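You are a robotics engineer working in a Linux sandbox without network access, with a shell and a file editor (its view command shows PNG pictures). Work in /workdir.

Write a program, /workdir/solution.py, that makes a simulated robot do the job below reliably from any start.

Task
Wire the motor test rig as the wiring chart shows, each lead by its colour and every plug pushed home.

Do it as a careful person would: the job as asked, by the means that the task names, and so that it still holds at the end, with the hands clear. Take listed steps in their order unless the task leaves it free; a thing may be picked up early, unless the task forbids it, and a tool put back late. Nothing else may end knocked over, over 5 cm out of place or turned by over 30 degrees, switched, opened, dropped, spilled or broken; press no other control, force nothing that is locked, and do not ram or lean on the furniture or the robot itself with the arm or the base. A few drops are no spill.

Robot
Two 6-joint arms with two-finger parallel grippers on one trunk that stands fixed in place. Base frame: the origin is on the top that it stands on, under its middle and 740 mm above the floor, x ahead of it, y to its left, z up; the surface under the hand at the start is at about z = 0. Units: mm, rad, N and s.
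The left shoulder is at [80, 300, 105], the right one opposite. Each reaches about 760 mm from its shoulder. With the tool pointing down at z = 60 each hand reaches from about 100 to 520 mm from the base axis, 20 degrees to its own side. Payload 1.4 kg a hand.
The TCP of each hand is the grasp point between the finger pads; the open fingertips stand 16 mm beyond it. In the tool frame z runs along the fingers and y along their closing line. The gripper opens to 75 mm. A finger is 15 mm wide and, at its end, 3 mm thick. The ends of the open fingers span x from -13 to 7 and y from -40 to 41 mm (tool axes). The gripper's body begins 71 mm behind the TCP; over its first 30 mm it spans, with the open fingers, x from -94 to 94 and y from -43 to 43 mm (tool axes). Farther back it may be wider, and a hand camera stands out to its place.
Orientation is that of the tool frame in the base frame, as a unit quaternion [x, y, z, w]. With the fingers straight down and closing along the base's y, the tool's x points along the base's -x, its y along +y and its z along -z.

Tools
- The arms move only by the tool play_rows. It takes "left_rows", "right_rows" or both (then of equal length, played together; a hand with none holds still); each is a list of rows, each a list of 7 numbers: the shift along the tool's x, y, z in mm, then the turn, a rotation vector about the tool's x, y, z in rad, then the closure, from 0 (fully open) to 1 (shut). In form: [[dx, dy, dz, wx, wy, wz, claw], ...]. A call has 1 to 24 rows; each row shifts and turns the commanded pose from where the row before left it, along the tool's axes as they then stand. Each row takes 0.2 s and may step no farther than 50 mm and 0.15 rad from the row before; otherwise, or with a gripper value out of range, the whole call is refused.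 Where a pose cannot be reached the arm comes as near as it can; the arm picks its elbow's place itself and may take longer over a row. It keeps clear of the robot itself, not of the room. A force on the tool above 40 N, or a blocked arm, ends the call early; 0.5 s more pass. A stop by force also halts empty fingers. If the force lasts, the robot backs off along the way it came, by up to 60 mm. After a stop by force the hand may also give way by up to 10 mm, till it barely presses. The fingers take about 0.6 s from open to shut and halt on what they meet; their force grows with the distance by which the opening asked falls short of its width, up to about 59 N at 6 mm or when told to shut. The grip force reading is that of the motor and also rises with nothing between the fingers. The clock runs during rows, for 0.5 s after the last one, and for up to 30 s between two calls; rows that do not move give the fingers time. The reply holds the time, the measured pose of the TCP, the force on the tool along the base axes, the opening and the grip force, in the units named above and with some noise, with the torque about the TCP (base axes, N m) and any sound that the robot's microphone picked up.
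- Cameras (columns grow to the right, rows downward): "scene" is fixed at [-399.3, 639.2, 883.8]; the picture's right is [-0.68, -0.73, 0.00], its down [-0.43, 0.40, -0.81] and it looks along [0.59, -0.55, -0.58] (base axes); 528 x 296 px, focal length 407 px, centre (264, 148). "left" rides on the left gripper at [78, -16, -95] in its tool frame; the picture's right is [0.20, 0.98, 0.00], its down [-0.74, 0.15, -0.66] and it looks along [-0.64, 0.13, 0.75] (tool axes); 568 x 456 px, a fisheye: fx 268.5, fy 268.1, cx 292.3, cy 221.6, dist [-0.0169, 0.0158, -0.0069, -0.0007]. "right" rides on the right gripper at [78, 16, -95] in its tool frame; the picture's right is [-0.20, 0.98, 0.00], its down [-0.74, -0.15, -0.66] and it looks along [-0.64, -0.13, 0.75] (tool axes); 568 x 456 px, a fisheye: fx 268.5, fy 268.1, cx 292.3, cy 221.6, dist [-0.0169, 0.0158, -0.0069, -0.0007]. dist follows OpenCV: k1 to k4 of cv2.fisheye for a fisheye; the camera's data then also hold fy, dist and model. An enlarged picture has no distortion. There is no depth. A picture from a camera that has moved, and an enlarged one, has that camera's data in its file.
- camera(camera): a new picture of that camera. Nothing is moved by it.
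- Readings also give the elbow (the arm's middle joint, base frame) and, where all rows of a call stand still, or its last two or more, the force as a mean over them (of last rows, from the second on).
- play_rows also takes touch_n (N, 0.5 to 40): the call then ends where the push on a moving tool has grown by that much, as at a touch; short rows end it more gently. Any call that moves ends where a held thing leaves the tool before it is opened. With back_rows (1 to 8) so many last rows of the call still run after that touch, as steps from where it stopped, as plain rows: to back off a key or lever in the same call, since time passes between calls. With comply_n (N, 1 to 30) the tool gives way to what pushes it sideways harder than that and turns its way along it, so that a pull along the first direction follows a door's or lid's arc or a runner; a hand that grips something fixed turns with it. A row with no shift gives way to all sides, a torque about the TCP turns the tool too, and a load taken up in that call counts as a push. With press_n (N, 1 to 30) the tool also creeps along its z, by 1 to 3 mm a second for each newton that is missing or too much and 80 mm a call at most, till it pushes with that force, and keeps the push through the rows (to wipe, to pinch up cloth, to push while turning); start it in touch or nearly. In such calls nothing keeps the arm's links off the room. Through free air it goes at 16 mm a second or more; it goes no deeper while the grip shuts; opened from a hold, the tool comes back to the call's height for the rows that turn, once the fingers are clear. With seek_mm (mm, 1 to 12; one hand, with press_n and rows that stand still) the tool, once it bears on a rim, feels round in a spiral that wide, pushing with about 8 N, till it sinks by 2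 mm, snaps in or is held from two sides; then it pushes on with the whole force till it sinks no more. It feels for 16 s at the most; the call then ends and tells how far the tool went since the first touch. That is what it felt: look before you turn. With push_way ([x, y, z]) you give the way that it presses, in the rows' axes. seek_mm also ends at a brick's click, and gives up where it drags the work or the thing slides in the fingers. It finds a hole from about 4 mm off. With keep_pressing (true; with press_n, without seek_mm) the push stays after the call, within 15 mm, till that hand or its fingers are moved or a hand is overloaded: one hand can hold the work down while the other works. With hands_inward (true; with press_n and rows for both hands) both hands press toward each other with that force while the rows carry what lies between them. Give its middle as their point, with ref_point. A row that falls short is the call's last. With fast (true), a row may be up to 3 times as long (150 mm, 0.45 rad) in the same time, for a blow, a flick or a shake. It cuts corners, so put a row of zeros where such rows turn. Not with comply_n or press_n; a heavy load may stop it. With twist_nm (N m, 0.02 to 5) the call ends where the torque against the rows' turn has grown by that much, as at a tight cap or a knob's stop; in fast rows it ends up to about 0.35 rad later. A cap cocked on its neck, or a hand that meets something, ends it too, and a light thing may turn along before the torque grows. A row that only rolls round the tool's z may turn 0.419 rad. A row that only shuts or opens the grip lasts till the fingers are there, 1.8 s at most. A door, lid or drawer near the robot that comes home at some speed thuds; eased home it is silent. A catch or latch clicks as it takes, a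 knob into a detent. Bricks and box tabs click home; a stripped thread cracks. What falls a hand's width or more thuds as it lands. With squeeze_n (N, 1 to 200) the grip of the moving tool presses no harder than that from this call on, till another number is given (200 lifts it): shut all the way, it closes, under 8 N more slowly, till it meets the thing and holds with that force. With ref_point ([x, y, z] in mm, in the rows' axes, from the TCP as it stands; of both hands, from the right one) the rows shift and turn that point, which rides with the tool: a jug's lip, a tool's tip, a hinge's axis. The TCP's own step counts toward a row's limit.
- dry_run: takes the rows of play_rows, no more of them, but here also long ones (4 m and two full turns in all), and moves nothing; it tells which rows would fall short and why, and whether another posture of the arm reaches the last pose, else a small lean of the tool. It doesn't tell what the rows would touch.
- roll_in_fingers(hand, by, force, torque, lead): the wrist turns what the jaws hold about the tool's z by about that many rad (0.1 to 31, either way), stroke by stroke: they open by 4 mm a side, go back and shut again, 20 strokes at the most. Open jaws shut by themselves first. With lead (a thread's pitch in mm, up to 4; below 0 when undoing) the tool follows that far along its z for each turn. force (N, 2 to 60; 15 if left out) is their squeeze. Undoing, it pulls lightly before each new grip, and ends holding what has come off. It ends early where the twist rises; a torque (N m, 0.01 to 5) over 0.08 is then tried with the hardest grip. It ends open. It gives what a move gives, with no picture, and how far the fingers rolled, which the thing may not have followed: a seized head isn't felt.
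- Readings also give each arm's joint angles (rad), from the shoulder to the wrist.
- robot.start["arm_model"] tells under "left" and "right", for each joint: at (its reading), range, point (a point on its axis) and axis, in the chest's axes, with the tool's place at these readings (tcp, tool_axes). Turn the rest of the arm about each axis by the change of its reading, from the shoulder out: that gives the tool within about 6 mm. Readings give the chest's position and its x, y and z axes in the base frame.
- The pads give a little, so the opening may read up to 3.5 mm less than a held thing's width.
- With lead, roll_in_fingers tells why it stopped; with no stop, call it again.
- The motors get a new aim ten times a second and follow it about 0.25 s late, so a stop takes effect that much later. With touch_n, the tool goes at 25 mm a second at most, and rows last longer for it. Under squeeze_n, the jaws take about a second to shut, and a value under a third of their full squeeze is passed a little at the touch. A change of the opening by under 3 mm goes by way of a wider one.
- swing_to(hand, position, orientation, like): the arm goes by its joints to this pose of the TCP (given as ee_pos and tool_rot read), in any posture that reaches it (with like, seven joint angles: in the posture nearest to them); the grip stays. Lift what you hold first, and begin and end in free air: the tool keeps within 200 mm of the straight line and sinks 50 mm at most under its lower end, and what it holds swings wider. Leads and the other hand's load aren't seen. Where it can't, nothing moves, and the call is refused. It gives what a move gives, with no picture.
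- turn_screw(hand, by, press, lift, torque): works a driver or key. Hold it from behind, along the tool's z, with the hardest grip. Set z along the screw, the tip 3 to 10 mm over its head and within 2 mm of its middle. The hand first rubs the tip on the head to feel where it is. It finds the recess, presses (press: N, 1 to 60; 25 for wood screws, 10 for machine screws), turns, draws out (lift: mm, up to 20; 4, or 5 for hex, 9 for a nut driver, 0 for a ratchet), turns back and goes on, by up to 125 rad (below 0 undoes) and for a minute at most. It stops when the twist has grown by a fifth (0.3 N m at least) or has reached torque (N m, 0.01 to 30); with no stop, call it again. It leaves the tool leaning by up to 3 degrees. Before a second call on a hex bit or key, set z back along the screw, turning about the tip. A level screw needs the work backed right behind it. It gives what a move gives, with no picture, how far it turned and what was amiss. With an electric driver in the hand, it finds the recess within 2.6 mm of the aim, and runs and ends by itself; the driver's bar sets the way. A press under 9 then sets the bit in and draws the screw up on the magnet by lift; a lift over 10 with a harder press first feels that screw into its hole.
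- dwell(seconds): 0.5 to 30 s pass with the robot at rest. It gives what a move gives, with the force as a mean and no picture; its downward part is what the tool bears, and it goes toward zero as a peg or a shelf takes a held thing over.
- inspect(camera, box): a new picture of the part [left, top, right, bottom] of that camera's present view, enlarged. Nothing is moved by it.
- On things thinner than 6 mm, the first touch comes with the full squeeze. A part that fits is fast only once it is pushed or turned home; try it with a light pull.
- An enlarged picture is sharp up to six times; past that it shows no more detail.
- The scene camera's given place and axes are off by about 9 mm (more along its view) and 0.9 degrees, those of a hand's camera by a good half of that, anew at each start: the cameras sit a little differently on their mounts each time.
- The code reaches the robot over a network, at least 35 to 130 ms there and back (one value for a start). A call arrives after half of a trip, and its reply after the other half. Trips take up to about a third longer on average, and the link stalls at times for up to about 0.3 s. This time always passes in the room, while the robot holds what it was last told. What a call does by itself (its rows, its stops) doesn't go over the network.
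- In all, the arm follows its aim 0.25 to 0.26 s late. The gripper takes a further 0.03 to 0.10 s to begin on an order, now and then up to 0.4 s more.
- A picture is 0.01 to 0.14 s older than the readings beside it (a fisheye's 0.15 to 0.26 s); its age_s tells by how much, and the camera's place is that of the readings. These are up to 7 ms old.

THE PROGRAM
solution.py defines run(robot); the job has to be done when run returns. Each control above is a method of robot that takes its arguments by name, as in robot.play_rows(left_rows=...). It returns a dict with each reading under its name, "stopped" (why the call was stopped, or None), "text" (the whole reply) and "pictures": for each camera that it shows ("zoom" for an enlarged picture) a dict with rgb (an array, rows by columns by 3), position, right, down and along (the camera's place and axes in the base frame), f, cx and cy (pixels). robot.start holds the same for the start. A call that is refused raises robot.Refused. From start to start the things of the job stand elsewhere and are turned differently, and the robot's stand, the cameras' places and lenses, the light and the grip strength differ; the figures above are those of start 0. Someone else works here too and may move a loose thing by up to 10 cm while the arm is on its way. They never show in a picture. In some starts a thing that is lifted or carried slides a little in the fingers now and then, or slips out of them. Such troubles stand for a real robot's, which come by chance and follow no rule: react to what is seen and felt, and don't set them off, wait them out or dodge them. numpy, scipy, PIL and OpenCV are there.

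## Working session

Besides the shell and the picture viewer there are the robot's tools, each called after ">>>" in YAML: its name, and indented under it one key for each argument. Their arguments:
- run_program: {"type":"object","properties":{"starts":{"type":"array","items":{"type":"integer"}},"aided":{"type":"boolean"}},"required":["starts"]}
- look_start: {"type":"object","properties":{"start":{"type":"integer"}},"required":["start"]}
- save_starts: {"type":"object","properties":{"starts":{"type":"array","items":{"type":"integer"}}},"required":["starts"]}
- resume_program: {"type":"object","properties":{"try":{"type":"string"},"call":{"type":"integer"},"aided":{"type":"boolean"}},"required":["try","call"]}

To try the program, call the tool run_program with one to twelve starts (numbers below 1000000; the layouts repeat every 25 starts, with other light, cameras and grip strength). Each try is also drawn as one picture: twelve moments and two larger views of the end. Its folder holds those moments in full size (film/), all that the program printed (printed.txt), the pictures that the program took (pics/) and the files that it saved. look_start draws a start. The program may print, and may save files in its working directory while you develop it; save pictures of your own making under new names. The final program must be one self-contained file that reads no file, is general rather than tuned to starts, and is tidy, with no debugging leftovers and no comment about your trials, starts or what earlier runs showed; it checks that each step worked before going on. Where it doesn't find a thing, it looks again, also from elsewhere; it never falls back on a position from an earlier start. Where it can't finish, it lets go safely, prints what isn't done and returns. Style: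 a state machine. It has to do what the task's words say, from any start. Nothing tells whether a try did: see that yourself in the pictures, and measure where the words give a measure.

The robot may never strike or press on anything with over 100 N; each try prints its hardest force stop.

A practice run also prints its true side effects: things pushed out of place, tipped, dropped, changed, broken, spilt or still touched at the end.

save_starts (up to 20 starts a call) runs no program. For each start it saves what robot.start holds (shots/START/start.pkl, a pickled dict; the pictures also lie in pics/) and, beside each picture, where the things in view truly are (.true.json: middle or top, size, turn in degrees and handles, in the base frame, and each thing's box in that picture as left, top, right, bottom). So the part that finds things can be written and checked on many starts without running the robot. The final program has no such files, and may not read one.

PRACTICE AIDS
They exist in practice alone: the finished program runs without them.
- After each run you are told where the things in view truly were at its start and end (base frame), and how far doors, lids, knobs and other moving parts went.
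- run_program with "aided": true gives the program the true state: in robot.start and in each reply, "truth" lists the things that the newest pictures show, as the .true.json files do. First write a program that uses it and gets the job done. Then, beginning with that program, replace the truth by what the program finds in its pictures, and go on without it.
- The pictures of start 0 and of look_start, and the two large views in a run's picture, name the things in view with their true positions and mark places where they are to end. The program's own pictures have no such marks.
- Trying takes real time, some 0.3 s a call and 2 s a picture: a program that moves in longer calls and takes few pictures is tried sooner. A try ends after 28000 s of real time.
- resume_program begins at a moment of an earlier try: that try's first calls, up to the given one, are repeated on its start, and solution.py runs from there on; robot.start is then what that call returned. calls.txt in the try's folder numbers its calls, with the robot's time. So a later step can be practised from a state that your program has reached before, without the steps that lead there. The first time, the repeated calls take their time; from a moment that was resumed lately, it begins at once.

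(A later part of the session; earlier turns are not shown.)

```bash
cd /workdir && cat src/g_job.py
```

```text
# ---------------------------------------------------------------- the job

FIRST_LOOKS = [((295, 135, 170), 0, 30), ((270, 200, 200), 0, 35), ((290, 40, 170), 0, 30), ((320, 220, 150), -10, 25)]
FURTHER_LOOKS = [((320, 220, 140), -15, 22), ((340, 150, 105), -20, 25)]  # all in the base frame, for the left hand
PARKED = ((230, 410, 190), 25, 15)
OVERVIEW = [((-105, 0, 140), 10), ((-225, 95, 150), 14), ((-225, -95, 150), 14)]  # from the middle of a stretch
STRETCHES = (-320, -120, -530)
HALF_STRETCH = 190
PECKS = [(0, 0), (0, 0), (0, 1.3), (0, -1.3), (1.3, 0), (-1.3, 0)]
HOME_GAP = 1.2
TRIES_PER_LEAD = 14
MOST_STEPS = 600
MOST_STEPS = 260  # dev


def base_pose(arm, place):
    (x, y, z), yaw, pitch = place
    return hand_pose((x, arm.side * y, z), arm.side * yaw, pitch)


class Job:
    """The state machine.  Each state is a method that returns the next one."""

    def __init__(self, robot):
        self.arms = [Arm(robot, hand) for hand in HANDS]
        self.lost = list(self.arms)  # those that have yet to find the rig
        self.arm = None  # the one at work; the other is parked
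        self.loose = {colour: [] for colour in WIRING}
        self.seated, self.checked = set(), set()  # jacks with their plugs in, and those since seen to be home
        self.scenes = []  # those taken since a lead was last touched
        self.lines, self.crossed = {}, {}  # how the cables run, and how they cross
        self.tries = collections.Counter()
        self.stretches = list(STRETCHES)  # where to look next
        self.plug = self.jack = self.way = self.others = self.grasped = self.held = self.roll = self.taken_at = self.gap = None
        self.pecks = 0

    def run(self):
        state = self.survey
        for _ in range(MOST_STEPS):
            note(self, "STATE", state.__name__, self.plug and self.plug.colour, self.jack)  # dev
            try:
                state = state()
            except Exception as trouble:
                note(self, "EXC", __import__("traceback").format_exc())  # dev
                print(f"Trouble while in state {state.__name__}: {trouble!r}")
                self.tries["trouble"] += 1
                state = self.survey if self.lost else self.put_back if self.held else self.look_again
            if state is None or self.tries["trouble"] > 5:
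                break
        try:
            self.withdraw()
        finally:
            self.report()

    # ------------------------------------------------------------ helpers

    @property
    def holding(self):
        return self.arm.closure == 1 and (7 < self.arm.width < 15 if self.way.on_body else self.arm.width > 0.4)

    @property
    def all_loose(self):
        return [plug for plugs in self.loose.values() for plug in plugs]

    def open_jacks(self, colour):
        return [jack for jack in WIRING[colour] if jack not in self.seated]

    def look(self, point=None, size=70):
        plugs = [seated_pose(jack)(part) for jack in self.seated for part in shape_of(LEAD_OF[jack]).parts[:2]]
        if self.held:
            plugs += [(self.arm.tool * self.held)(part) for part in self.plug.shape.parts]
        return self.arm.look(point, size, plugs)

    def rise(self):
        """Takes the empty hand straight up out of the cables."""
        tool = self.arm.tool
        if tool.p[2] < 95:
            self.arm.move(tool.shifted((min(0, -40 - tool.p[0]), 0, 100 - tool.p[2])), step=SLOW, rest=0)

    def employ(self, arm):
        """Parks the hand at work if another one is to take over."""
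        if self.arm not in (None, arm):
            self.rise()
            x, y, _ = self.arm.read.p
            self.arm.steer(hand_pose((min(x, 300), y, 160), 0, 25), rest=0)
            if not self.arm.fly(base_pose(self.arm, PARKED)):
                raise RuntimeError(f"the {self.arm.hand} hand cannot get clear")
        if arm not in (None, self.arm):
            arm.fly(base_pose(arm, FURTHER_LOOKS[0]))
        self.arm = arm

    def strain(self, arm, *ys):
        """What speaks against this arm working at these places along the rig."""
        beyond = max(-arm.side * (y + arm.model.state[1]) for y in ys)
        return max(0, beyond) / 50 + max(0, beyond - 120) / 10 + (arm is not self.arm)

    def employ_at(self, y):
        """Has the better placed hand stand ready, above the cables."""
        self.employ(min(self.arms, key=lambda arm: self.strain(arm, y)))
        self.rise()

    def bring(self, *poses):
        """Takes the held plug slowly through these poses.  Tells whether it got there."""
        return self.arm.move(*(pose * self.held.inv() for pose in poses), step=SLOW) and self.holding

    def plugs_by_jack(self):
        """The loose plugs that are known, each under the jack that it is meant for."""
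        found = {}
        for colour, plugs in self.loose.items():
            jacks, plugs = self.open_jacks(colour), sorted(plugs, key=lambda plug: -plug.middle[1])
            if len(plugs) == 1:
                jacks.sort(key=lambda jack: abs(jack_point(jack)[1] - plugs[0].middle[1]))
            found.update(zip(jacks, plugs))
        return found

    def jack_for(self, plug):
        return next(jack for jack, other in self.plugs_by_jack().items() if other is plug)

    def plan(self):
        return Plan({jack: plug.middle for jack, plug in self.plugs_by_jack().items()}, self.seated, self.crossed)

    def note_plugs(self, scene):
        """Takes over the loose plugs that a new scene shows, and keeps those known elsewhere."""
        for colour, known in self.loose.items():
            wanted = len(self.open_jacks(colour))
            hits = scene.plugs(colour, wanted) if wanted else []
            note(self, "seen", colour, [(round(float(s), 2), p.p.round(), round(np.degrees(p.heading)), round(np.degrees(p.slope))) for s, p in hits]) if hits else 0  # dev
            least = 0.45 - 0.03 * min(2, self.tries["search"])
            seen = [Plug(colour, pose, scene) for score, pose in hits if score > least + 0.1 * (pose.p[2] > 30) and scene.spans(pose.p[1])]
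            kept = [plug for plug in known if plug.scene in self.scenes or abs(plug.middle[1] - scene.middle) > HALF_STRETCH]
            self.loose[colour] = []
            for plug in sorted(seen[:wanted] + kept, key=lambda plug: (plug.scene not in self.scenes, abs(plug.middle[1] - plug.scene.middle))):
                if len(self.loose[colour]) < wanted and all(np.linalg.norm(plug.middle - other.middle) > 11 + 9 * (
                        plug.scene is not other.scene) for other in self.loose[colour]):
                    self.loose[colour].append(plug)

    def note_cables(self):
        """Follows the cables of the leads that are not done, and sees how they cross."""
        plugs, fresh = self.plugs_by_jack(), {}
        for colour, jacks in WIRING.items():
            if self.loose[colour] and all(jack in plugs or jack in self.seated for jack in jacks):
                halves = [plugs.get(jack) or self.seated_plug(jack) for jack in jacks]
                left, right = (np.vstack([half.pose.p, half.line]) for half in halves)
                self.lines[colour] = np.vstack([left, right[::-1]])
                if all(half.scene in self.scenes and half.scene.spans(half.middle[1]) for half in halves):
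                    fresh[colour] = self.lines[colour]
        for pair in itertools.combinations(fresh, 2):
            self.crossed |= weave([view for scene in self.scenes for view in scene.views], {colour: fresh[colour] for colour in pair})
        note(self, "crossed", {a[:3] + "/" + b[:3]: v.astype(int).tolist() for (a, b), v in self.crossed.items() if v[1]})  # dev

    def seated_plug(self, jack):
        return Plug(LEAD_OF[jack], seated_pose(jack), min(self.scenes, key=lambda scene: abs(scene.middle - jack_point(jack)[1])))

    def forget_scenes(self):
        while self.scenes:
            self.scenes.pop().fade()

    def free_spots(self, plug):
        """Costs and poses of places to lay a plug down, the best first."""
        jack, others = self.jack_for(plug), surroundings(plug, plug.scene, self.seated)
        others = others[cKDTree(plug.line[:30]).query(others)[0] > 8]
        taken = cKDTree(np.vstack([others] + [other.middle for other in self.all_loose if other is not plug])[:, :2])
        grips = np.mgrid[-175:-70:25.0, -730:45:10.0, 5:6].reshape(3, -1).T
        grips = grips[plug.scene.spans(grips[:, 1])]
        gaps = taken.query((grips[:, None] + np.outer((28, 14, 0, -12), X))[..., :2])[0].min(1)
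        costs = self.plan().laid_at(jack, grips, self.lines) + 8 * np.exp(-(gaps / 14) ** 2)
        costs += np.abs(grips[:, 1] - jack_point(jack)[1]) / 100 + np.abs(grips[:, 0] + 100) / 60
        costs += 5 * np.exp(-(np.linalg.norm((grips - plug.middle)[:, :2], axis=1) / 25) ** 2)
        return [(costs[k], lying(grips[k, 0] + 20, grips[k, 1], 0, plug.shape)) for k in np.argsort(costs)[:60]]

    def press(self, home, shape, forces):
        """Pushes the held plug harder by steps, till it has clicked or will not go in, and eases off.  Tells whether it clicked."""
        arm, jack = self.arm, jack_point(self.jack)
        arm.heard.discard("snap")
        at_first, before = home.p[0] - arm.tool.p[0], 0
        for force in forces:
            short, clicked = home.p[0] - arm.tool.p[0], "snap" in arm.heard
            note(self, "push", force, "short", round(short, 1), home.minus(arm.tool) * (1, 1, 1, 57, 57, 57), arm.reading("contact_force"), clicked)  # dev
            if not clicked and (before >= 7 and short > shape.pin - 1 or before >= 13 and at_first - short - FLEX * before < 1.5):
                break
            shift, before = min(0, 2 - short) * X, force
            if not arm.bear(home.shifted(shift), force * X, jack + shift + shape.pin * X) or clicked or "snap" in arm.heard and force >= 16:
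                break
        note(self, "pushed", home.minus(arm.tool) * (1, 1, 1, 57, 57, 57), arm.reading("contact_force"), "snap" in arm.heard)  # dev
        arm.bear(home.shifted(min(0, arm.tool.p[0] - home.p[0] - FLEX * before) * X), 1.0 * X, jack)
        return "snap" in arm.heard

    def take_seated(self):
        """Grips the plug that stands in the jack.  Gives the tool's pose that has it home, or None."""
        arm, shape = self.arm, shape_of(LEAD_OF[self.jack])
        held = grip_at(Pose(jack_point(self.jack) + (6 - shape.body) * X), 33, 0).inv() * seated_pose(self.jack)
        self.roll = way_in(arm, held, self.jack, self.seated) or 0
        home = seated_pose(self.jack, self.roll) * held.inv()
        tool = home.shifted(-np.clip(self.gap, 0, shape.pin - 4) * X)
        arm.open_to(OPENING + 12 * (shape is BLADE))  # a blade may stand askew
        arm.move(tool * Pose(-35 * Z))
        self.look(jack_point(self.jack), 110)
        if arm.correct(tool * Pose(-12 * Z), step=6) and arm.correct(tool, step=5) and arm.correct(tool) and arm.grip(0) and 7 < arm.width < 15:
            note(self, "took", tool.minus(arm.tool) * (1, 1, 1, 57, 57, 57), arm.width)  # dev
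            return home
        return None

    def leave_seated(self):
        self.arm.let_loose(OPENING)
        self.arm.move(self.arm.tool * Pose(-30 * Z), step=SLOW, rest=0)

    def gap_at(self, jack):
        """Looks at a jack from above.  Tells how far its plug stands out, or None if there is none."""
        colour, shape = LEAD_OF[jack], shape_of(LEAD_OF[jack])
        sway = 0.42 * (shape is BLADE)  # its slot has play
        x, y, z, yaw = np.mgrid[-13:2.5:0.15, -1.5:1.6:0.5, 0:1, -sway:sway + 0.01:0.035].reshape(4, -1)
        for offset in ((-30, 0, 80), (-45, 25, 85), (-45, -25, 85)):
            self.arm.hover(hand_pose(jack_point(jack) + offset, 0, 6))
            view = self.look(jack_point(jack) - 15 * X, 75)[-1]
            nudge, score = sharpest(view, view.camera, colour, seated_pose(jack), np.c_[x, y, z, z, z, yaw], 0.008 * np.abs(x) + 0.2 * np.abs(yaw))
            body = seated_pose(jack).nudged(nudge)(np.outer(np.arange(3 - shape.body, 0, 2), X))
            coloured = view.masks[colour][view.index(body)].mean()
            note(self, "seated", jack, nudge[:2], round(score, 2), view.fitting, "yaw", round(57 * nudge[5]), round(float(coloured), 2))  # dev
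            if score > 0.5 and coloured > 0.45:
                return 10 * abs(nudge[5]) - nudge[0]
        return None

    def visit(self, jack):
        """Has the nearer hand see how far the plug stands out of a jack."""
        self.employ_at(jack_point(jack)[1])
        self.arm.open_to(OPENING)
        return self.gap_at(jack)

    # ------------------------------------------------------------ states

    def survey(self):
        """A hand finds the rig and learns its own errors."""
        arm = self.lost[-1]
        self.tries[arm.hand] += 1
        if self.tries[arm.hand] > 6:
            print(f"The {arm.hand} hand cannot find the rig.")
            return None
        self.employ(arm)
        arm.model = HandModel(arm.model.chain, arm.model.nominal_seat)
        arm.open_to(FULL_OPENING)
        arm.fly(base_pose(arm, FIRST_LOOKS[(self.tries[arm.hand] - 1) % len(FIRST_LOOKS)]))
        views = arm.look(afresh=True)
        if views[0].fitting < 80:
            return self.survey
        for place in FURTHER_LOOKS + [((245, y - 15 * self.tries[arm.hand], 85), 0, 12) for y in (200, 170)]:
            arm.fly(base_pose(arm, place))
            views += self.look()
        arm.fly(arm.read.shifted(60 * Z))
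        if arm.table is not None and arm.find_fingertips(views[-2:]):
            self.lost.remove(arm)
        note(self, arm.hand, [v.fitting for v in views], arm.model.state[:3], arm.model.state[12:15])  # dev
        return self.survey if self.lost else self.overview

    def overview(self):
        """Looks at a stretch of the table from three places."""
        middle, shift = self.stretches[0], (self.tries["search"] % 3) * np.array([-18, 0, -12])
        self.employ_at(middle)
        self.arm.open_to(0)
        views = []
        for place, pitch in OVERVIEW:
            self.arm.hover(hand_pose(shift + place + middle * Y, 0, pitch))
            views += self.look()
        note(self, "over", middle, [view.fitting for view in views])  # dev
        self.scenes.append(Scene(views, (-345, middle - 300, 2), (3, middle + 300, 95)))
        self.note_plugs(self.scenes[-1])
        self.note_cables()
        del self.stretches[0]
        return self.overview if self.stretches else self.choose

    def options(self):
        """The costs of what could be done next: a plug, and the jack that it goes to or None if it is laid aside."""
        plan, options = self.plan(), []
        for jack, plug in self.plugs_by_jack().items():
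            if self.tries[plug.colour] < TRIES_PER_LEAD:
                cost = 1.5 * (plug.scene not in self.scenes) + abs(plug.middle[1] - self.arm.tool.p[1]) / 300
                options.append((cost + plan.after(jack, plan.leads) - 3 * (OTHER_JACK[jack] in self.seated), jack, plug))
< truncated lines 279-280 >
...    return sorted(options, key=lambda option: option[0])

    def choose(self):
        """Picks the next plug, where it is to go, and the hand."""
        best, options = (np.inf,), self.options()
        note(self, "options", [(j and j[:1] + j[-2:], p.colour[:3], p.pose.p[:2].round().tolist(), round(float(c), 1)) for c, j, p in options[:5]])  # dev
        for cost, jack, plug in options:
            missed = 3 * self.tries[self.jack_for(plug), "missed"]
            for arm in sorted(self.arms, key=lambda arm: arm is not self.arm):
                total = cost + missed + 3 * self.tries[arm.hand, plug.colour]
                total += self.strain(arm, plug.middle[1], jack_point(jack)[1] if jack else plug.middle[1])
                if total < best[0] and (way := way_to_grasp(arm, plug, jack, self.seated, plug.scene)):
                    total += min(way.cost, 12 + 0.3 * way.cost)
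                    note(self, "  way", plug.colour, jack, arm.hand, round(way.cost, 1), way.on_body, way.to_plug_in, round(total, 1))  # dev
                    best = min(best, (total, arm, jack, plug, way), key=lambda choice: choice[0])
            for above in self.seated:
                if exposure([above], plug.middle) > 0.3 and self.tries[above, "out"] < 3:
                    total = cost + 18 - 2 * exposure([above], plug.middle) + 4 * self.tries[above, "out"]
                    best = min(best, (total, None, above, plug, None), key=lambda choice: choice[0])
        if best[0] == np.inf:
            return self.search if len(self.seated) < len(JACKS) else self.inspect
        _, arm, self.jack, self.plug, self.way = best
        if self.plug.scene not in self.scenes or abs(self.plug.middle[1] - self.plug.scene.middle) > HALF_STRETCH:
            self.look_next_at(self.plug.middle[1])
            return self.overview
        if not self.way:
            return self.unplug
        self.employ(arm)
        self.tries.update([self.plug.colour, self.jack_for(self.plug), (self.jack_for(self.plug), "missed")])
        return self.approach

    def look_next_at(self, y):
        """Sets the stretch that takes in the most loose plugs around this place."""
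        near = [y] + [plug.middle[1] for plug in self.all_loose if abs(plug.middle[1] - y) < 250]
        self.stretches = [np.clip(np.clip((min(near) + max(near)) / 2, y - 120, y + 120), -620, -60)]

    def search(self):
        """Looks into the open jacks and over the whole table again, each time from other places."""
        self.tries["search"] += 1
        if self.tries["search"] > 6:
            return None
        for jack in JACKS:
            if jack not in self.seated and self.tries[jack] and self.visit(jack) is not None:
                self.seated.add(jack)
        self.forget_scenes()
        self.stretches = [y + 45 * (self.tries["search"] % 3 - 1) for y in STRETCHES]
        return self.overview

    def approach(self):
        """Looks at the plug from close by and settles the grasp."""
        arm, plug = self.arm, self.plug
        self.rise()
        arm.open_to(0)
        tool = self.way.tool
        yaw = np.clip(np.degrees(np.arctan2(-tool.R[0, 1], tool.R[1, 1])), -60, 60)
        arm.hover(hand_pose((*tool.p[:2], 95), yaw, 8))
        steep = self.look()[0]
        arm.hover(hand_pose((min(tool.p[0], -40), tool.p[1], max(82, tool.p[2] + 30)), yaw, 33))
        view = self.look(plug.pose(-22 * X), 100)[-1]
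        pose, share = settle(plug.scene.views + [steep, view], plug.colour, plug.pose)
        there = likeness([steep, view], plug.colour, pose(-plug.shape.body / 2 * X)[None], pose.R.T[:1])[0]
        note(self, "hover", pose.p, round(np.degrees(pose.heading)), round(np.degrees(pose.slope)), round(share, 2), round(there, 2), steep.fitting, view.fitting, (plug.pose.inv() * pose).p)  # dev
        if there < 0.3:
            return self.look_again
        near = Scene(plug.scene.views + [steep, view], np.r_[plug.middle[:2] - 85, 2], np.r_[np.minimum(plug.middle[:2] + 85, (3, 200)), 95])
        close = Plug(plug.colour, pose, near)
        self.way = way_to_grasp(arm, close, self.jack, self.seated, near)
        if not self.way:
            return self.look_again
        note(self, "way", round(self.way.cost, 1), self.way.on_body, self.way.to_plug_in, (pose.inv() * self.way.tool)(FINGERTIP * (1, 0, 1)))  # dev
        plug.pose, self.others = pose, surroundings(close, near, self.seated)
        return self.grasp

    def grasp(self):
        """Comes down with shut fingers, parts what hangs in the way, and takes the plug."""
        arm, plug, tool = self.arm, self.plug, self.way.tool
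        over, step = tool.shifted((plug.shape.half + 8) * Z), way_past(tool, self.others, self.seated)
        note(self, "past", step, "out", way_out(plug, tool, self.others))  # dev
        if not arm.correct(tool.shifted(step + max(30, 70 - tool.p[2]) * Z), over.shifted(step), over):
            return self.let_go
        arm.open_to(OPENING)
        arm.correct(over, over)
        arm.correct(tool.shifted(2 * Z), step=5)
        view = self.look(plug.pose(-15 * X), 60)[-1]
        flat = plug.pose.p[2] == plug.shape.half or abs(plug.pose.slope) < 0.01
        seen, share, count = fit_plug([(view, view.camera)], plug.colour, plug.pose, [3, 3, 0.3 if flat else 1, 0.01, 0.02, 0.15])
        note(self, "low", (plug.pose.inv() * seen).p, round(share, 2), count, view.fitting, "err", (seen * plug.pose.inv() * tool).minus(arm.tool)[:3])  # dev
        if share > 0.5 and count > 20 and self.way.on_body:
            tool, plug.pose = seen * plug.pose.inv() * tool, seen
        for _ in range(3):
            if not arm.correct(tool, step=5) or (np.abs(tool.minus(arm.tool)[:3]) < (1.5, 2, 1.5)).all():
                break
        arm.grip(0)
        note(self, "shut err", tool.minus(arm.tool)[:3], arm.width)  # dev
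        if not self.holding:
            return self.let_go
        self.held = arm.tool.inv() * plug.pose
        self.grasped = self.held = between_fingers(self.held) if self.way.on_body else self.held
        self.taken_at, self.pecks, self.tries[self.jack_for(plug), "missed"] = arm.tool * self.held, 0, 0
        return self.lift

    def lift(self):
        """Draws the plug out from under what lies over it, and raises it above the cables."""
        here, arm = self.taken_at, self.arm
        for length in way_out(self.plug, arm.tool, self.others) * np.array([1, 0.5, 0]):
            back = here.shifted(2 * Z - length * turn(here.heading * Z) @ X)
            high = back.shifted((min(0, -45 - back.p[0]), 0, max(15, 72 - back.p[2])))
            if clearance(back * self.held.inv(), self.seated) > 2 and arm.reaches(back * self.held.inv(), high * self.held.inv()):
                break
        if not self.bring(back, high):
            return self.put_back
        self.roll = way_in(arm, self.held, self.jack, self.seated) if self.way.to_plug_in else None
        return self.set_down if self.roll is None else self.carry

    def carry(self):
        staged = staged_pose(self.arm, self.held, self.jack, self.roll)
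        return self.check_grip if self.bring(staged.shifted(14 * Z), staged) else self.put_back

    def check_grip(self):
        """Sees how the plug sits in the fingers."""
        if self.arm.unsure:
            self.arm.stand_free()
        view = self.look((self.arm.tool * self.held)(-20 * X), 60)[-1]
        nudge, score = sharpest(view, self.arm.model.seat(), self.plug.colour, self.grasped, *slips(self.grasped), in_hand=True)
        note(self, "in hand", nudge * (1, 1, 1, 57, 57, 57), round(score, 2), self.arm.width)  # dev
        if score > 0.62:
            self.held = self.grasped * Pose().nudged(nudge)
        elif self.pecks > 1:
            return self.set_down
        self.roll = way_in(self.arm, self.held, self.jack, self.seated)
        return self.set_down if self.roll is None else self.line_up

    def line_up(self):
        """Brings the pin before the hole, by sight."""
        arm, pin = self.arm, self.plug.shape.pin
        ready = seated_pose(self.jack, self.roll).shifted((-pin - 4, *PECKS[self.pecks]))
        if not self.bring(ready.shifted((-14, 0, 14)), ready.shifted(-4 * X)):
            return self.put_back
        miss = np.inf
        for _ in range(5):
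            if miss > 2:
                self.look(jack_point(self.jack), 110)
            miss = np.linalg.norm((ready(pin * X) - (arm.tool * self.held)(pin * X))[1:])
            note(self, "miss", ready(pin * X) - (arm.tool * self.held)(pin * X), (ready * self.held.inv()).minus(arm.tool)[3:] * 57)  # dev
            if miss < 0.8:
                break
            arm.correct(ready * self.held.inv(), most=50)
        return self.put_back if miss > 4 or not self.holding else self.push

    def push(self):
        """Feeds the pin in and pushes harder by steps till the plug clicks."""
        arm, pin = self.arm, self.plug.shape.pin
        home = seated_pose(self.jack, self.roll).shifted((0, *PECKS[self.pecks])) * self.held.inv()
        arm.correct(home.shifted((3 - pin) * X), step=4, most=50)
        if self.press(home, self.plug.shape, (2, 4, 7, 10, 13, 16, 19, 22)):
            return self.release
        self.pecks += 1
        if not self.bring(seated_pose(self.jack, self.roll).shifted(-(pin + 12) * X), staged_pose(arm, self.held, self.jack, self.roll)):
            return self.let_go
        return self.check_grip if self.pecks < len(PECKS) else self.set_down

    def release(self):
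        """Lets go of the seated plug."""
        self.held = None
        self.loose[self.plug.colour].remove(self.plug)
        self.seated.add(self.jack)
        self.leave_seated()
        if self.gap_at(self.jack) is None:
            self.seated.remove(self.jack)
        return self.look_again

    def push_again(self):
        """Takes hold of a plug that stands out of its jack and pushes it home."""
        self.tries[self.jack, "again"] += 1
        if home := self.take_seated():
            self.press(home, shape_of(LEAD_OF[self.jack]), (7, 11, 16, 20))
        self.leave_seated()
        self.checked = set()
        return self.inspect

    def unplug(self):
        """Draws out a plug that keeps the fingers from one that lies under it."""
        self.tries[self.jack, "out"] += 1
        self.plug, self.gap = self.seated_plug(self.jack), self.visit(self.jack)
        arm, home = self.arm, self.gap is not None and self.take_seated()
        for force in (5, 9, 13, 17, 21, 25) if home else ():
            arm.bear(home.shifted(-3 * X), -force * X, jack_point(self.jack))
            note(self, "pull", force, home.minus(arm.tool) * (1, 1, 1, 57, 57, 57), arm.heard)  # dev
            if home.p[0] - arm.tool.p[0] > FLEX * force + 2.5:
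                self.held, self.way = home.inv() * seated_pose(self.jack, self.roll), Grasp(0, home, True, False)
                self.taken_at = lying(-70, self.plug.middle[1], 0, self.plug.shape)
                self.seated.remove(self.jack)
                self.loose[self.plug.colour].append(self.plug)
                out = self.bring(seated_pose(self.jack, self.roll).shifted(-24 * X), seated_pose(self.jack).shifted((-55, 0, 20)))
                arm.heard.discard("pop")
                return self.set_down if out else self.put_back
        self.leave_seated()
        return self.look_again

    def set_down(self):
        """Lays the plug on a free spot, straight and near its jack, to be taken anew."""
        arm, here = self.arm, self.arm.tool * self.held
        self.tries[self.plug.colour, "laid"] += 1
        for cost, spot in self.free_spots(self.plug):
            for share in (0, 0.4, 0.7, 1):
                goal = Pose(spot.p, turn(share * here.heading * Z) @ (np.eye(3) if self.way.on_body else turn(-here.heading * Z) @ here.R))
                tool = goal * self.held.inv()
                tool = tool.shifted((1.5 - tool(FINGERTIP)[2]) * Z) if not self.way.on_body or tool(FINGERTIP)[2] < 1.5 else tool
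                midway = arm.tool.nudged(tool.shifted(65 * Z).minus(arm.tool) / 2)
                if tool(CAMERA_HOUSING)[:, 2].min() > 5 and clearance(tool, self.seated) > 3 and arm.reaches(tool, tool.shifted(60 * Z), midway):
                    goal = tool * self.held
                    note(self, "spot", round(cost, 1), goal.p, share)  # dev
                    if not self.bring(goal.shifted(65 * Z), goal.shifted(14 * Z)):
                        return self.put_back
                    self.look()
                    arm.correct(tool, step=5)
                    self.plug.pose = goal
                    return self.let_go
        return self.put_back

    def put_back(self):
        """Takes the plug, if it is still held, back to where it lay."""
        self.tries[self.arm.hand, self.plug.colour] += 1
        if self.holding:
            here = self.arm.tool * self.held
            self.bring(Pose((*self.taken_at.p[:2], max(here.p[2], self.taken_at.p[2] + 2)), self.taken_at.R), self.taken_at.shifted(2 * Z))
        return self.let_go

    def let_go(self):
        self.held = None
        self.arm.let_loose(OPENING)
        return self.look_again

    def look_again(self):
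        """Whatever was touched may have moved the rest."""
        self.forget_scenes()
        self.checked = set()
        self.crossed = {pair: value for pair, value in self.crossed.items() if not self.plug or self.plug.colour not in pair}
        places = [plug.middle[1] for plug in self.all_loose]
        if len(self.seated) == len(JACKS) or "pop" in self.arm.heard:
            self.arm.heard.discard("pop")
            return self.inspect
        if not places:
            return self.search
        self.look_next_at(min(places, key=lambda y: abs(y - self.arm.tool.p[1])))
        return self.overview

    def inspect(self):
        """Looks at every plug that is in."""
        for jack in sorted(self.seated - self.checked, key=lambda jack: -self.arm.side * jack_point(jack)[1]):
            self.jack, self.gap = jack, self.visit(jack)
            if self.gap is None:
                self.seated.remove(jack)
            elif self.gap <= HOME_GAP:
                self.checked.add(jack)
            elif self.tries[jack, "again"] < 3:
                return self.push_again
        return self.search if len(self.seated) < len(JACKS) else None

    # ------------------------------------------------------------ the end

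    def withdraw(self):
        """Leaves the hands empty and clear."""
        if self.held:
            self.put_back()
            self.let_go()
        self.employ(None)

    def report(self):
        for jack, colour in LEAD_OF.items():
            if jack not in self.seated:
                print(f"Not done: the {colour} lead is not in {jack}.")
            elif jack not in self.checked:
                print(f"Not done: the {colour} plug in {jack} was not seen to be home.")


def run(robot):
    Job(robot).run()
```

```bash
cd /workdir && cat src/a_geom.py src/b_rig.py
```

```text
"""Wires the motor test rig: every lead by its colour, every plug pushed home.

All work is done in the rig's own frame (origin on the table under the supply's + jack, x into the
front faces, y to the left, z up).  Each hand camera finds that frame from the jacks, and a Kalman
filter learns from those pictures how the arm's readings differ from where the hand truly is.
"""
import collections
import copy
import functools
import itertools

import cv2
import numpy as np
from scipy.spatial import cKDTree
from scipy.spatial.transform import Rotation

HANDS = ("left", "right")
X, Y, Z = np.eye(3)


# ---------------------------------------------------------------- geometry

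def turn(v):
    """Rotation matrix of a rotation vector."""
    return cv2.Rodrigues(np.asarray(v, float).reshape(3, 1))[0]


def turn_vector(R):
    return Rotation.from_matrix(R).as_rotvec()


def unit(v):
    v = np.asarray(v, float)
    return v / np.maximum(np.linalg.norm(v, axis=-1, keepdims=True), 1e-9)


def wrap(angle):
    return (angle + np.pi) % (2 * np.pi) - np.pi


class Pose:
    """A rigid placement: axes R (as columns) and origin p."""

    def __init__(self, p=(0, 0, 0), R=None):
        self.p = np.array(p, float)
        self.R = np.eye(3) if R is None else R

    def __mul__(self, other):
        return Pose(self.p + self.R @ other.p, self.R @ other.R)

    def __call__(self, points):
        return np.asarray(points, float) @ self.R.T + self.p

    def inv(self):
        return Pose(-self.p @ self.R, self.R.T)

    def shifted(self, shift):
        return Pose(self.p + shift, self.R)

    def nudged(self, d):
        """Shifted by d[:3] and turned about its own origin by d[3:], both in the outer axes."""
        return Pose(self.p + d[:3], turn(d[3:]) @ self.R)

    def minus(self, other):
        """The nudge that takes other to this pose."""
        return np.r_[self.p - other.p, turn_vector(self.R @ other.R.T)]

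    @property
    def heading(self):
        return np.arctan2(self.R[1, 0], self.R[0, 0])

    @property
    def slope(self):
        return np.arcsin(np.clip(self.R[2, 0], -1, 1))


def pointing(p, direction):
    """A pose with its x along direction and its y level."""
    along = unit(direction)
    across = unit(np.cross(Z, along))
    return Pose(p, np.transpose([along, across, np.cross(along, across)]))


def hand_pose(p, yaw=0.0, pitch=25.0):
    """Tool pose with the fingers down, leaning forward by pitch and heading along yaw (degrees)."""
    return Pose(p, turn(np.radians(yaw) * Z) @ turn(np.radians(180 - pitch) * Y))


def filled(corners, count=7):
    """Points on all the lines between the corners of a convex part."""
    first, second = np.triu_indices(len(corners), 1)
    return np.linspace(corners[first], corners[second], count).reshape(-1, 3)


def jacobian(f, steps):
    """f(0) and its derivative, by differences."""
    at_zero = f(np.zeros(len(steps)))
    return at_zero, np.array([(f(d) - at_zero) / d.sum() for d in np.diag(steps)]).T


POSE_STEPS = [0.05] * 3 + [2e-4] * 3


class Chain:
    """Kinematics of one arm, in the base frame."""

    def __init__(self, model, chest):
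        self.joints = [i for i, (low, high) in enumerate(model["range"]) if high > low]
        self.home = np.array(model["at"], float)[self.joints]
        self.limits = np.array(model["range"], float)[self.joints]
        self.limits[2, 0] = 0.6  # the elbow stays well short of straight
        self.points = np.array(model["point"], float)[self.joints] + chest
        self.axes = unit(np.array(model["axis"], float)[self.joints])
        self.tool = Pose(np.add(model["tcp"], chest), Rotation.from_matrix(np.transpose(model["tool_axes"])).as_matrix())

    def forward(self, q):
        """The tool's pose and its Jacobian."""
        link, axes, points = Pose(), [], []
        for axis, point, angle in zip(self.axes, self.points, q - self.home):
            axes.append(link.R @ axis)
            points.append(link(point))
            R = turn(axis * angle)
            link = link * Pose(point - R @ point, R)
        tool = link * self.tool
        return tool, np.hstack([np.cross(axes, tool.p - np.array(points)), axes]).T

    def inverse(self, goal, q=None, margin=0.0):
        """Joint angles for a pose, and how far they miss it."""
        q = self.home if q is None else q
        scale = np.array([1, 1, 1, 200, 200, 200.0])
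        for _ in range(60):
            tool, J = self.forward(q)
            miss = goal.minus(tool) * scale
            if np.linalg.norm(miss) < 0.02:
                break
            J = J * scale[:, None]
            step = np.linalg.solve(J.T @ J + 25 * np.eye(len(q)), J.T @ miss)
            step *= min(1, 0.3 / max(np.abs(step).max(), 1e-9))
            before, q = q, np.clip(q + step, self.limits[:, 0] + margin, self.limits[:, 1] - margin)
            if (q != before + step).any() and np.abs(q - before).max() < 0.003:
                break
        return q, np.linalg.norm(miss)


# ---------------------------------------------------------------- pictures

def sample(image, pixels):
    pixels = np.atleast_2d(pixels).astype(np.float32)
    grid = pixels if pixels.ndim == 3 else pixels[:, None]
    values = cv2.remap(image, grid[..., 0], grid[..., 1], cv2.INTER_LINEAR, borderMode=cv2.BORDER_CONSTANT)
    return values if pixels.ndim == 3 else values[:, 0]


class View:
    """A picture with its lens."""

    def __init__(self, picture):
        self.image = cv2.GaussianBlur(np.asarray(picture["rgb"], np.float32), (0, 0), 0.7)
        self.focal = np.array([picture["f"], picture.get("fy", picture["f"])], float)
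        self.centre = np.array([picture["cx"], picture["cy"]], float) - 0.5
        self.dist = picture.get("dist")
        axes = np.transpose([picture["right"], picture["down"], picture["along"]])
        self.as_read = Pose(picture["position"], Rotation.from_matrix(axes).as_matrix())
        rows, columns = np.indices(self.image.shape[:2])
        clear = np.pad(np.ones(np.subtract(rows.shape, 4), bool), 2)
        if self.dist is not None:
            clear &= np.hypot(columns - self.centre[0], rows - self.centre[1]) < 1.04 * self.focal[0]
        self.clear = clear.astype(np.float32)
        self.camera = None  # its pose in the rig frame
        self.masks = self.covered = None  # 1 where each lead's colour shows, and where any does or nothing can be seen
        self.bare = None  # 1 where the table shows

    def pixel(self, points):
        """Where points given in the camera's axes show."""
        points = np.asarray(points, float)
        if self.dist is None:
            return points[..., :2] / np.maximum(points[..., 2:], 1e-3) * self.focal + self.centre
        r = np.maximum(np.linalg.norm(points[..., :2], axis=-1), 1e-9)
        angle = np.arctan2(r, points[..., 2])
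        bent = angle * np.polyval([*self.dist[::-1], 1], angle ** 2)
        return points[..., :2] * (bent / r)[..., None] * self.focal + self.centre

    def shows(self, points):
        return (points[..., 2] > 15) & (sample(self.clear, self.pixel(points)) > 0.99)

    def index(self, points):
        """Rows and columns of points of the rig frame.  Those outside the picture fall on its border, which is not clear."""
        pixels = np.rint(self.pixel(self.camera.inv()(points))).astype(int)
        return pixels[..., 1].clip(0, len(self.clear) - 1), pixels[..., 0].clip(0, self.clear.shape[1] - 1)

    def hidden(self, colour):
        """1 where something would hide this lead."""
        return self.covered - self.masks[colour]

    def without(self, parts, margin):
        """The same picture with these convex parts (camera axes) and a margin in mm around them left out."""
        hidden = np.zeros(self.clear.shape, np.uint8)
        for part in parts:
            points = filled(part)
            if (points[:, 2] > 5).any():
                pixels = np.clip(self.pixel(points[points[:, 2] > 5]), -5000, 5000)
                cv2.fillConvexPoly(hidden, cv2.convexHull(pixels.round().astype(np.int32)), 1)
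        view = copy.copy(self)
        view.clear = self.clear * (cv2.distanceTransform(1 - hidden, cv2.DIST_L2, 3) > margin * self.focal[0] / 120)
        return view

    def across(self, points, normals, tangents):
        """For points on edges: their pixels, the edges' normals in the picture, and pixels per mm along those."""
        pixels = self.pixel(points)
        along = unit(self.pixel(points + 0.2 * tangents) - pixels)
        normal = np.c_[-along[:, 1], along[:, 0]]
        scale = ((self.pixel(points + 0.2 * normals) - pixels) * normal).sum(1) / 0.2
        return pixels, normal * np.sign(scale)[:, None], np.abs(scale)


# ---------------------------------------------------------------- the rig

JACK_HEIGHT = 46.0
JACKS = {  # distance to the right of the first jack, kind, paint of its box
    "supply +": (0, "red", "black"), "supply -": (40, "black", "black"),
    "tester OUT": (127.5, "slot", "blue"), "controller IN": (218, "slot", "grey"),
    "controller +": (266, "red", "grey"), "controller -": (306, "black", "grey"),
    "controller A": (372, "gold", "grey"), "controller B": (412, "gold", "grey"),
    "controller C": (452, "gold", "grey"),
    "motor 1": (570, "gold", "green"), "motor 2": (610, "gold", "green"), "motor 3": (650, "gold", "green"),
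}
BOXES = [(-34, 76, 92.5, "black"), (90.5, 165, 82.5, "blue"), (190, 480, 82.5, "grey"), (540, 680, 82.5, "green")]
BOARD_ENDS = (-46, 693)
TRAY_EDGE = 84.0
PAINT = {name: np.array(rgb, float) for name, rgb in dict(
    red=(150, 42, 28), black=(48, 45, 45), gold=(180, 145, 70), slot=(190, 185, 178), blue=(45, 68, 135),
    grey=(128, 126, 130), green=(40, 90, 55), hole=(40, 36, 30), board=(85, 58, 38), wood=(140, 108, 72)).items()}


def jack_point(name):
    return np.array([0, -JACKS[name][0], JACK_HEIGHT])


def rig_edges():
    """Points on the edges of the rig's front: place, normal, tangent, paint inside and outside, room, doubt."""
    edges = []

    def add(y, z, ny, nz, inside, outside, room, doubt=0.1, x=0):
        edges.append((x, y, z, 0, ny, nz, 0, -nz, ny, *PAINT[inside], *PAINT[outside], room, doubt))

    def oblong(y, z, half_y, half_z, inside, outside, room, count):
        upright = max(1, round(count * half_z / half_y))
        for side in (-1, 1):
            for t in (np.arange(count) + 0.5) / count * 1.5 - 0.75:
                add(y + t * half_y, z + side * half_z, 0, side, inside, outside, room)
            for t in (np.arange(upright) + 0.5) / upright * 1.5 - 0.75:
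                add(y + side * half_y, z + t * half_z, side, 0, inside, outside, room)

    for s, kind, box in JACKS.values():
        if kind == "slot":
            oblong(-s, JACK_HEIGHT, 10.1, 10.1, "slot", box, 2.5, 7)
            oblong(-s, JACK_HEIGHT, 4.85, 1.9, "hole", "slot", 1.8, 4)
        elif kind != box:
            for a in np.arange(28) * np.pi / 14:
                add(-s + 9.05 * np.cos(a), JACK_HEIGHT + 9.05 * np.sin(a), np.cos(a), np.sin(a), kind, box, 2.5)
        if kind == "black":
            oblong(-s + 0.35, JACK_HEIGHT + 23.2, 3.85, 1.85, "slot", box, 1.8, 4)
    for first, last, _, paint in BOXES:
        for s in np.arange(first + 5, last - 4, 7.0):
            add(-s, 13.5, 0, -1, paint, "board", 2.5, 0.35, x=-0.55)
    for s in np.arange(BOARD_ENDS[0] + 6, BOARD_ENDS[1] - 3, 9.0):
        add(-s, 0.4, 0, -1, "board", "wood", 4, 0.45, x=2.4)
    return np.array(edges)


RIG_EDGES = rig_edges()


def match_rig_edges(view, camera, reach):
    """Looks up to reach mm to either side of each edge point for its change of paint."""
    edges = RIG_EDGES[view.shows(camera.inv()(RIG_EDGES[:, :3]))]
    if not len(edges):
        return None
    pixels, normal, scale = view.across(camera.inv()(edges[:, :3]), edges[:, 3:6] @ camera.R, edges[:, 6:9] @ camera.R)
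    inside, outside, room = edges[:, 9:12], edges[:, 12:15], edges[:, 15]
    side = np.clip(0.6 * room * scale, 1.3, 4.0)[:, None]
    span = np.clip(reach * scale, 1.5, 40)
    steps = np.linspace(-1, 1, int(np.clip(4 * np.percentile(span, 80), 9, 61)) | 1)
    offsets = span[:, None] * steps

    def read(image, extra):
        return sample(image, pixels[:, None] + (offsets + extra)[..., None] * normal[:, None])

    wanted = np.log(inside + 10) - np.log(outside + 10)
    seen = np.log(read(view.image, -side) + 10) - np.log(read(view.image, side) + 10)
    strength = np.linalg.norm(seen, axis=2) / np.linalg.norm(wanted, axis=1)[:, None]
    alike = ((unit(seen) * unit(wanted)[:, None]).sum(2) > 0.8) & (strength > 0.3) & (strength < 2.2)
    alike &= np.minimum(read(view.clear, -side), read(view.clear, side)) > 0.99
    slope = ((read(view.image, -0.8) - read(view.image, 0.8)) * unit(inside - outside)[:, None]).sum(2)
    peak = np.pad((slope[:, 1:-1] >= slope[:, :-2]) & (slope[:, 1:-1] > slope[:, 2:]), ((0, 0), (1, 1)))
    score = np.where(peak & alike, slope * (1 - 0.5 * steps ** 2), 0)
    row, best = np.arange(len(edges)), np.clip(score.argmax(1), 1, len(steps) - 2)
    before, at, after = (slope[row, best + k] for k in (-1, 0, 1))
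    between = np.clip(0.5 * (before - after) / np.minimum(before - 2 * at + after, -1e-6), -0.5, 0.5)
    found = pixels + (offsets[row, best] + between * span * (steps[1] - steps[0]))[:, None] * normal
    good = (score.max(1) > 2) & (scale * room > 0.9)
    return (view, edges[good], found[good], normal[good], scale[good]) if good.any() else None


def fit_rig(views, guess, spread, reaches):
    """The camera's pose in the rig frame: its nudge from the guess, the pictures' weight, and the doubts of the points that fit."""
    nudge, prior = np.zeros(6), np.linalg.inv(spread)
    for reach in reaches:
        matches = [m for m in (match_rig_edges(view, guess.nudged(nudge), reach) for view in views) if m]
        if not matches:
            return nudge, np.zeros((6, 6)), np.zeros(0)
        doubt = np.concatenate([m[1][:, 16] for m in matches])
        scale = np.concatenate([m[4] for m in matches])
        sigma = np.hypot(0.3, doubt * scale)

        def misses(d):
            into_camera = guess.nudged(nudge + d).inv()
            return np.concatenate([((view.pixel(into_camera(edges[:, :3])) - found) * normal).sum(1)
                                   for view, edges, found, normal, _ in matches])

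        miss, J = jacobian(misses, POSE_STEPS)
        step = np.zeros(6)
        for slack in np.geomspace(reach, reach / 6, 8):
            trust = 1 / (1 + (miss + J @ step) ** 2 / ((1.5 * sigma) ** 2 + (0.5 * slack * scale) ** 2)) ** 2
            weights = trust / (2 * sigma) ** 2
            weight = J.T @ (weights[:, None] * J)
            step = np.linalg.solve(weight + prior, -J.T @ (weights * miss) - prior @ nudge)
        nudge = nudge + step
    return nudge, weight, doubt[np.abs(miss + J @ step) < 2 * sigma]


def spot_jacks(view, distance):
    """Rays (camera axes) and scores of what looks like each kind of jack on an upright plane ahead."""
    camera = view.as_read
    ys, zs = camera.p[1] + np.arange(480, -480, -1.0), np.arange(150, -50, -1.0)
    plane = np.stack(np.broadcast_arrays(distance, ys[None], zs[:, None]), -1)
    front = np.log(sample(view.image, view.pixel(camera.inv()(plane))) + 20)
    spots = {}
    for kind, box in {(kind, box) for _, kind, box in JACKS.values() if kind != box}:
        score = 0
        for size in (0.85, 1, 1.18):
            v, u = np.abs(np.mgrid[-15:16, -15:16]) / size
            pattern = np.tile(PAINT[box], (31, 31, 1))
            pattern[np.maximum(u, v) < 10 if kind == "slot" else np.hypot(u, v) < 9] = PAINT[kind]
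            hole = (u < 4.8) & (v < 1.9) if kind == "slot" else np.hypot(u, v) < 2.2
            pattern[hole] = PAINT["grey" if kind == "black" else "hole"]
            pattern = np.log(cv2.GaussianBlur(pattern.astype(np.float32), (0, 0), 1.1) + 20)
            score = np.maximum(score, cv2.matchTemplate(front, pattern, cv2.TM_CCOEFF_NORMED))
        rows, columns = np.nonzero((score > 0.6) & (score == cv2.dilate(score, np.ones((15, 15)))))
        best = np.argsort(-score[rows, columns])[:6]
        rows, columns = rows[best], columns[best]
        spots[kind, box] = list(zip(unit(camera.inv()(plane[rows + 15, columns + 15])), score[rows, columns]))
    return spots


def search_rig(view):
    """The camera's pose in the rig frame with nothing known beforehand, or None."""
    read, best_score, best = view.as_read, 0, None
    for distance in (450.0, 530.0, 380.0):
        spots = spot_jacks(view, distance)
        pairs = [(number, jack_point(name), *spot) for number, (name, (_, kind, box)) in enumerate(JACKS.items())
                 for spot in spots.get((kind, box), [])]
        if len(pairs) < 4:
            continue
        numbers, points, rays, scores = map(np.array, zip(*pairs))
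        flat = rays @ read.R.T
        flat /= np.hypot(flat[:, 0], flat[:, 2])[:, None]
        prior = np.diag(1 / np.array([40, 400, 8, 0.07, 0.07, 0.07]) ** 2)
        for i, j in np.ndindex(len(pairs), len(pairs)):
            apart = points[i, 1] - points[j, 1]
            if not 30 < apart < 270 or flat[i, 1] <= flat[j, 1]:
                continue
            a, b = flat[[i, j]] * apart / (flat[i, 1] - flat[j, 1])
            if abs(read.p[0] + a[0] - distance) > 70 or abs(read.p[2] + a[2] - JACK_HEIGHT) > 50 \
                    or abs(a[2] - b[2]) > 0.15 * apart + 2:
                continue
            guess, nudge, chosen = Pose([-a[0], points[i, 1] - a[1], read.p[2]], read.R), np.zeros(6), [i, j]

            def misses(d):
                return (unit(guess.nudged(nudge + d).inv()(points)) - rays) / 0.004

            for limit in (10, 6, 4, 2.5):
                miss, J = jacobian(lambda d: misses(d)[chosen].ravel(), POSE_STEPS)
                nudge = nudge - np.linalg.solve(J.T @ J + prior, J.T @ miss + prior @ nudge)
                off = np.linalg.norm(misses(0), axis=1)
                chosen = [min(np.flatnonzero(numbers == n), key=off.__getitem__) for n in set(numbers[off < limit])]
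                if len(chosen) < 2:
                    break
            score = scores[chosen].sum() - 0.05 * nudge @ prior @ nudge
            if len(chosen) >= 4 and score > best_score:
                best_score, best = score, guess.nudged(nudge)
        if best:
            return best
    return None
```

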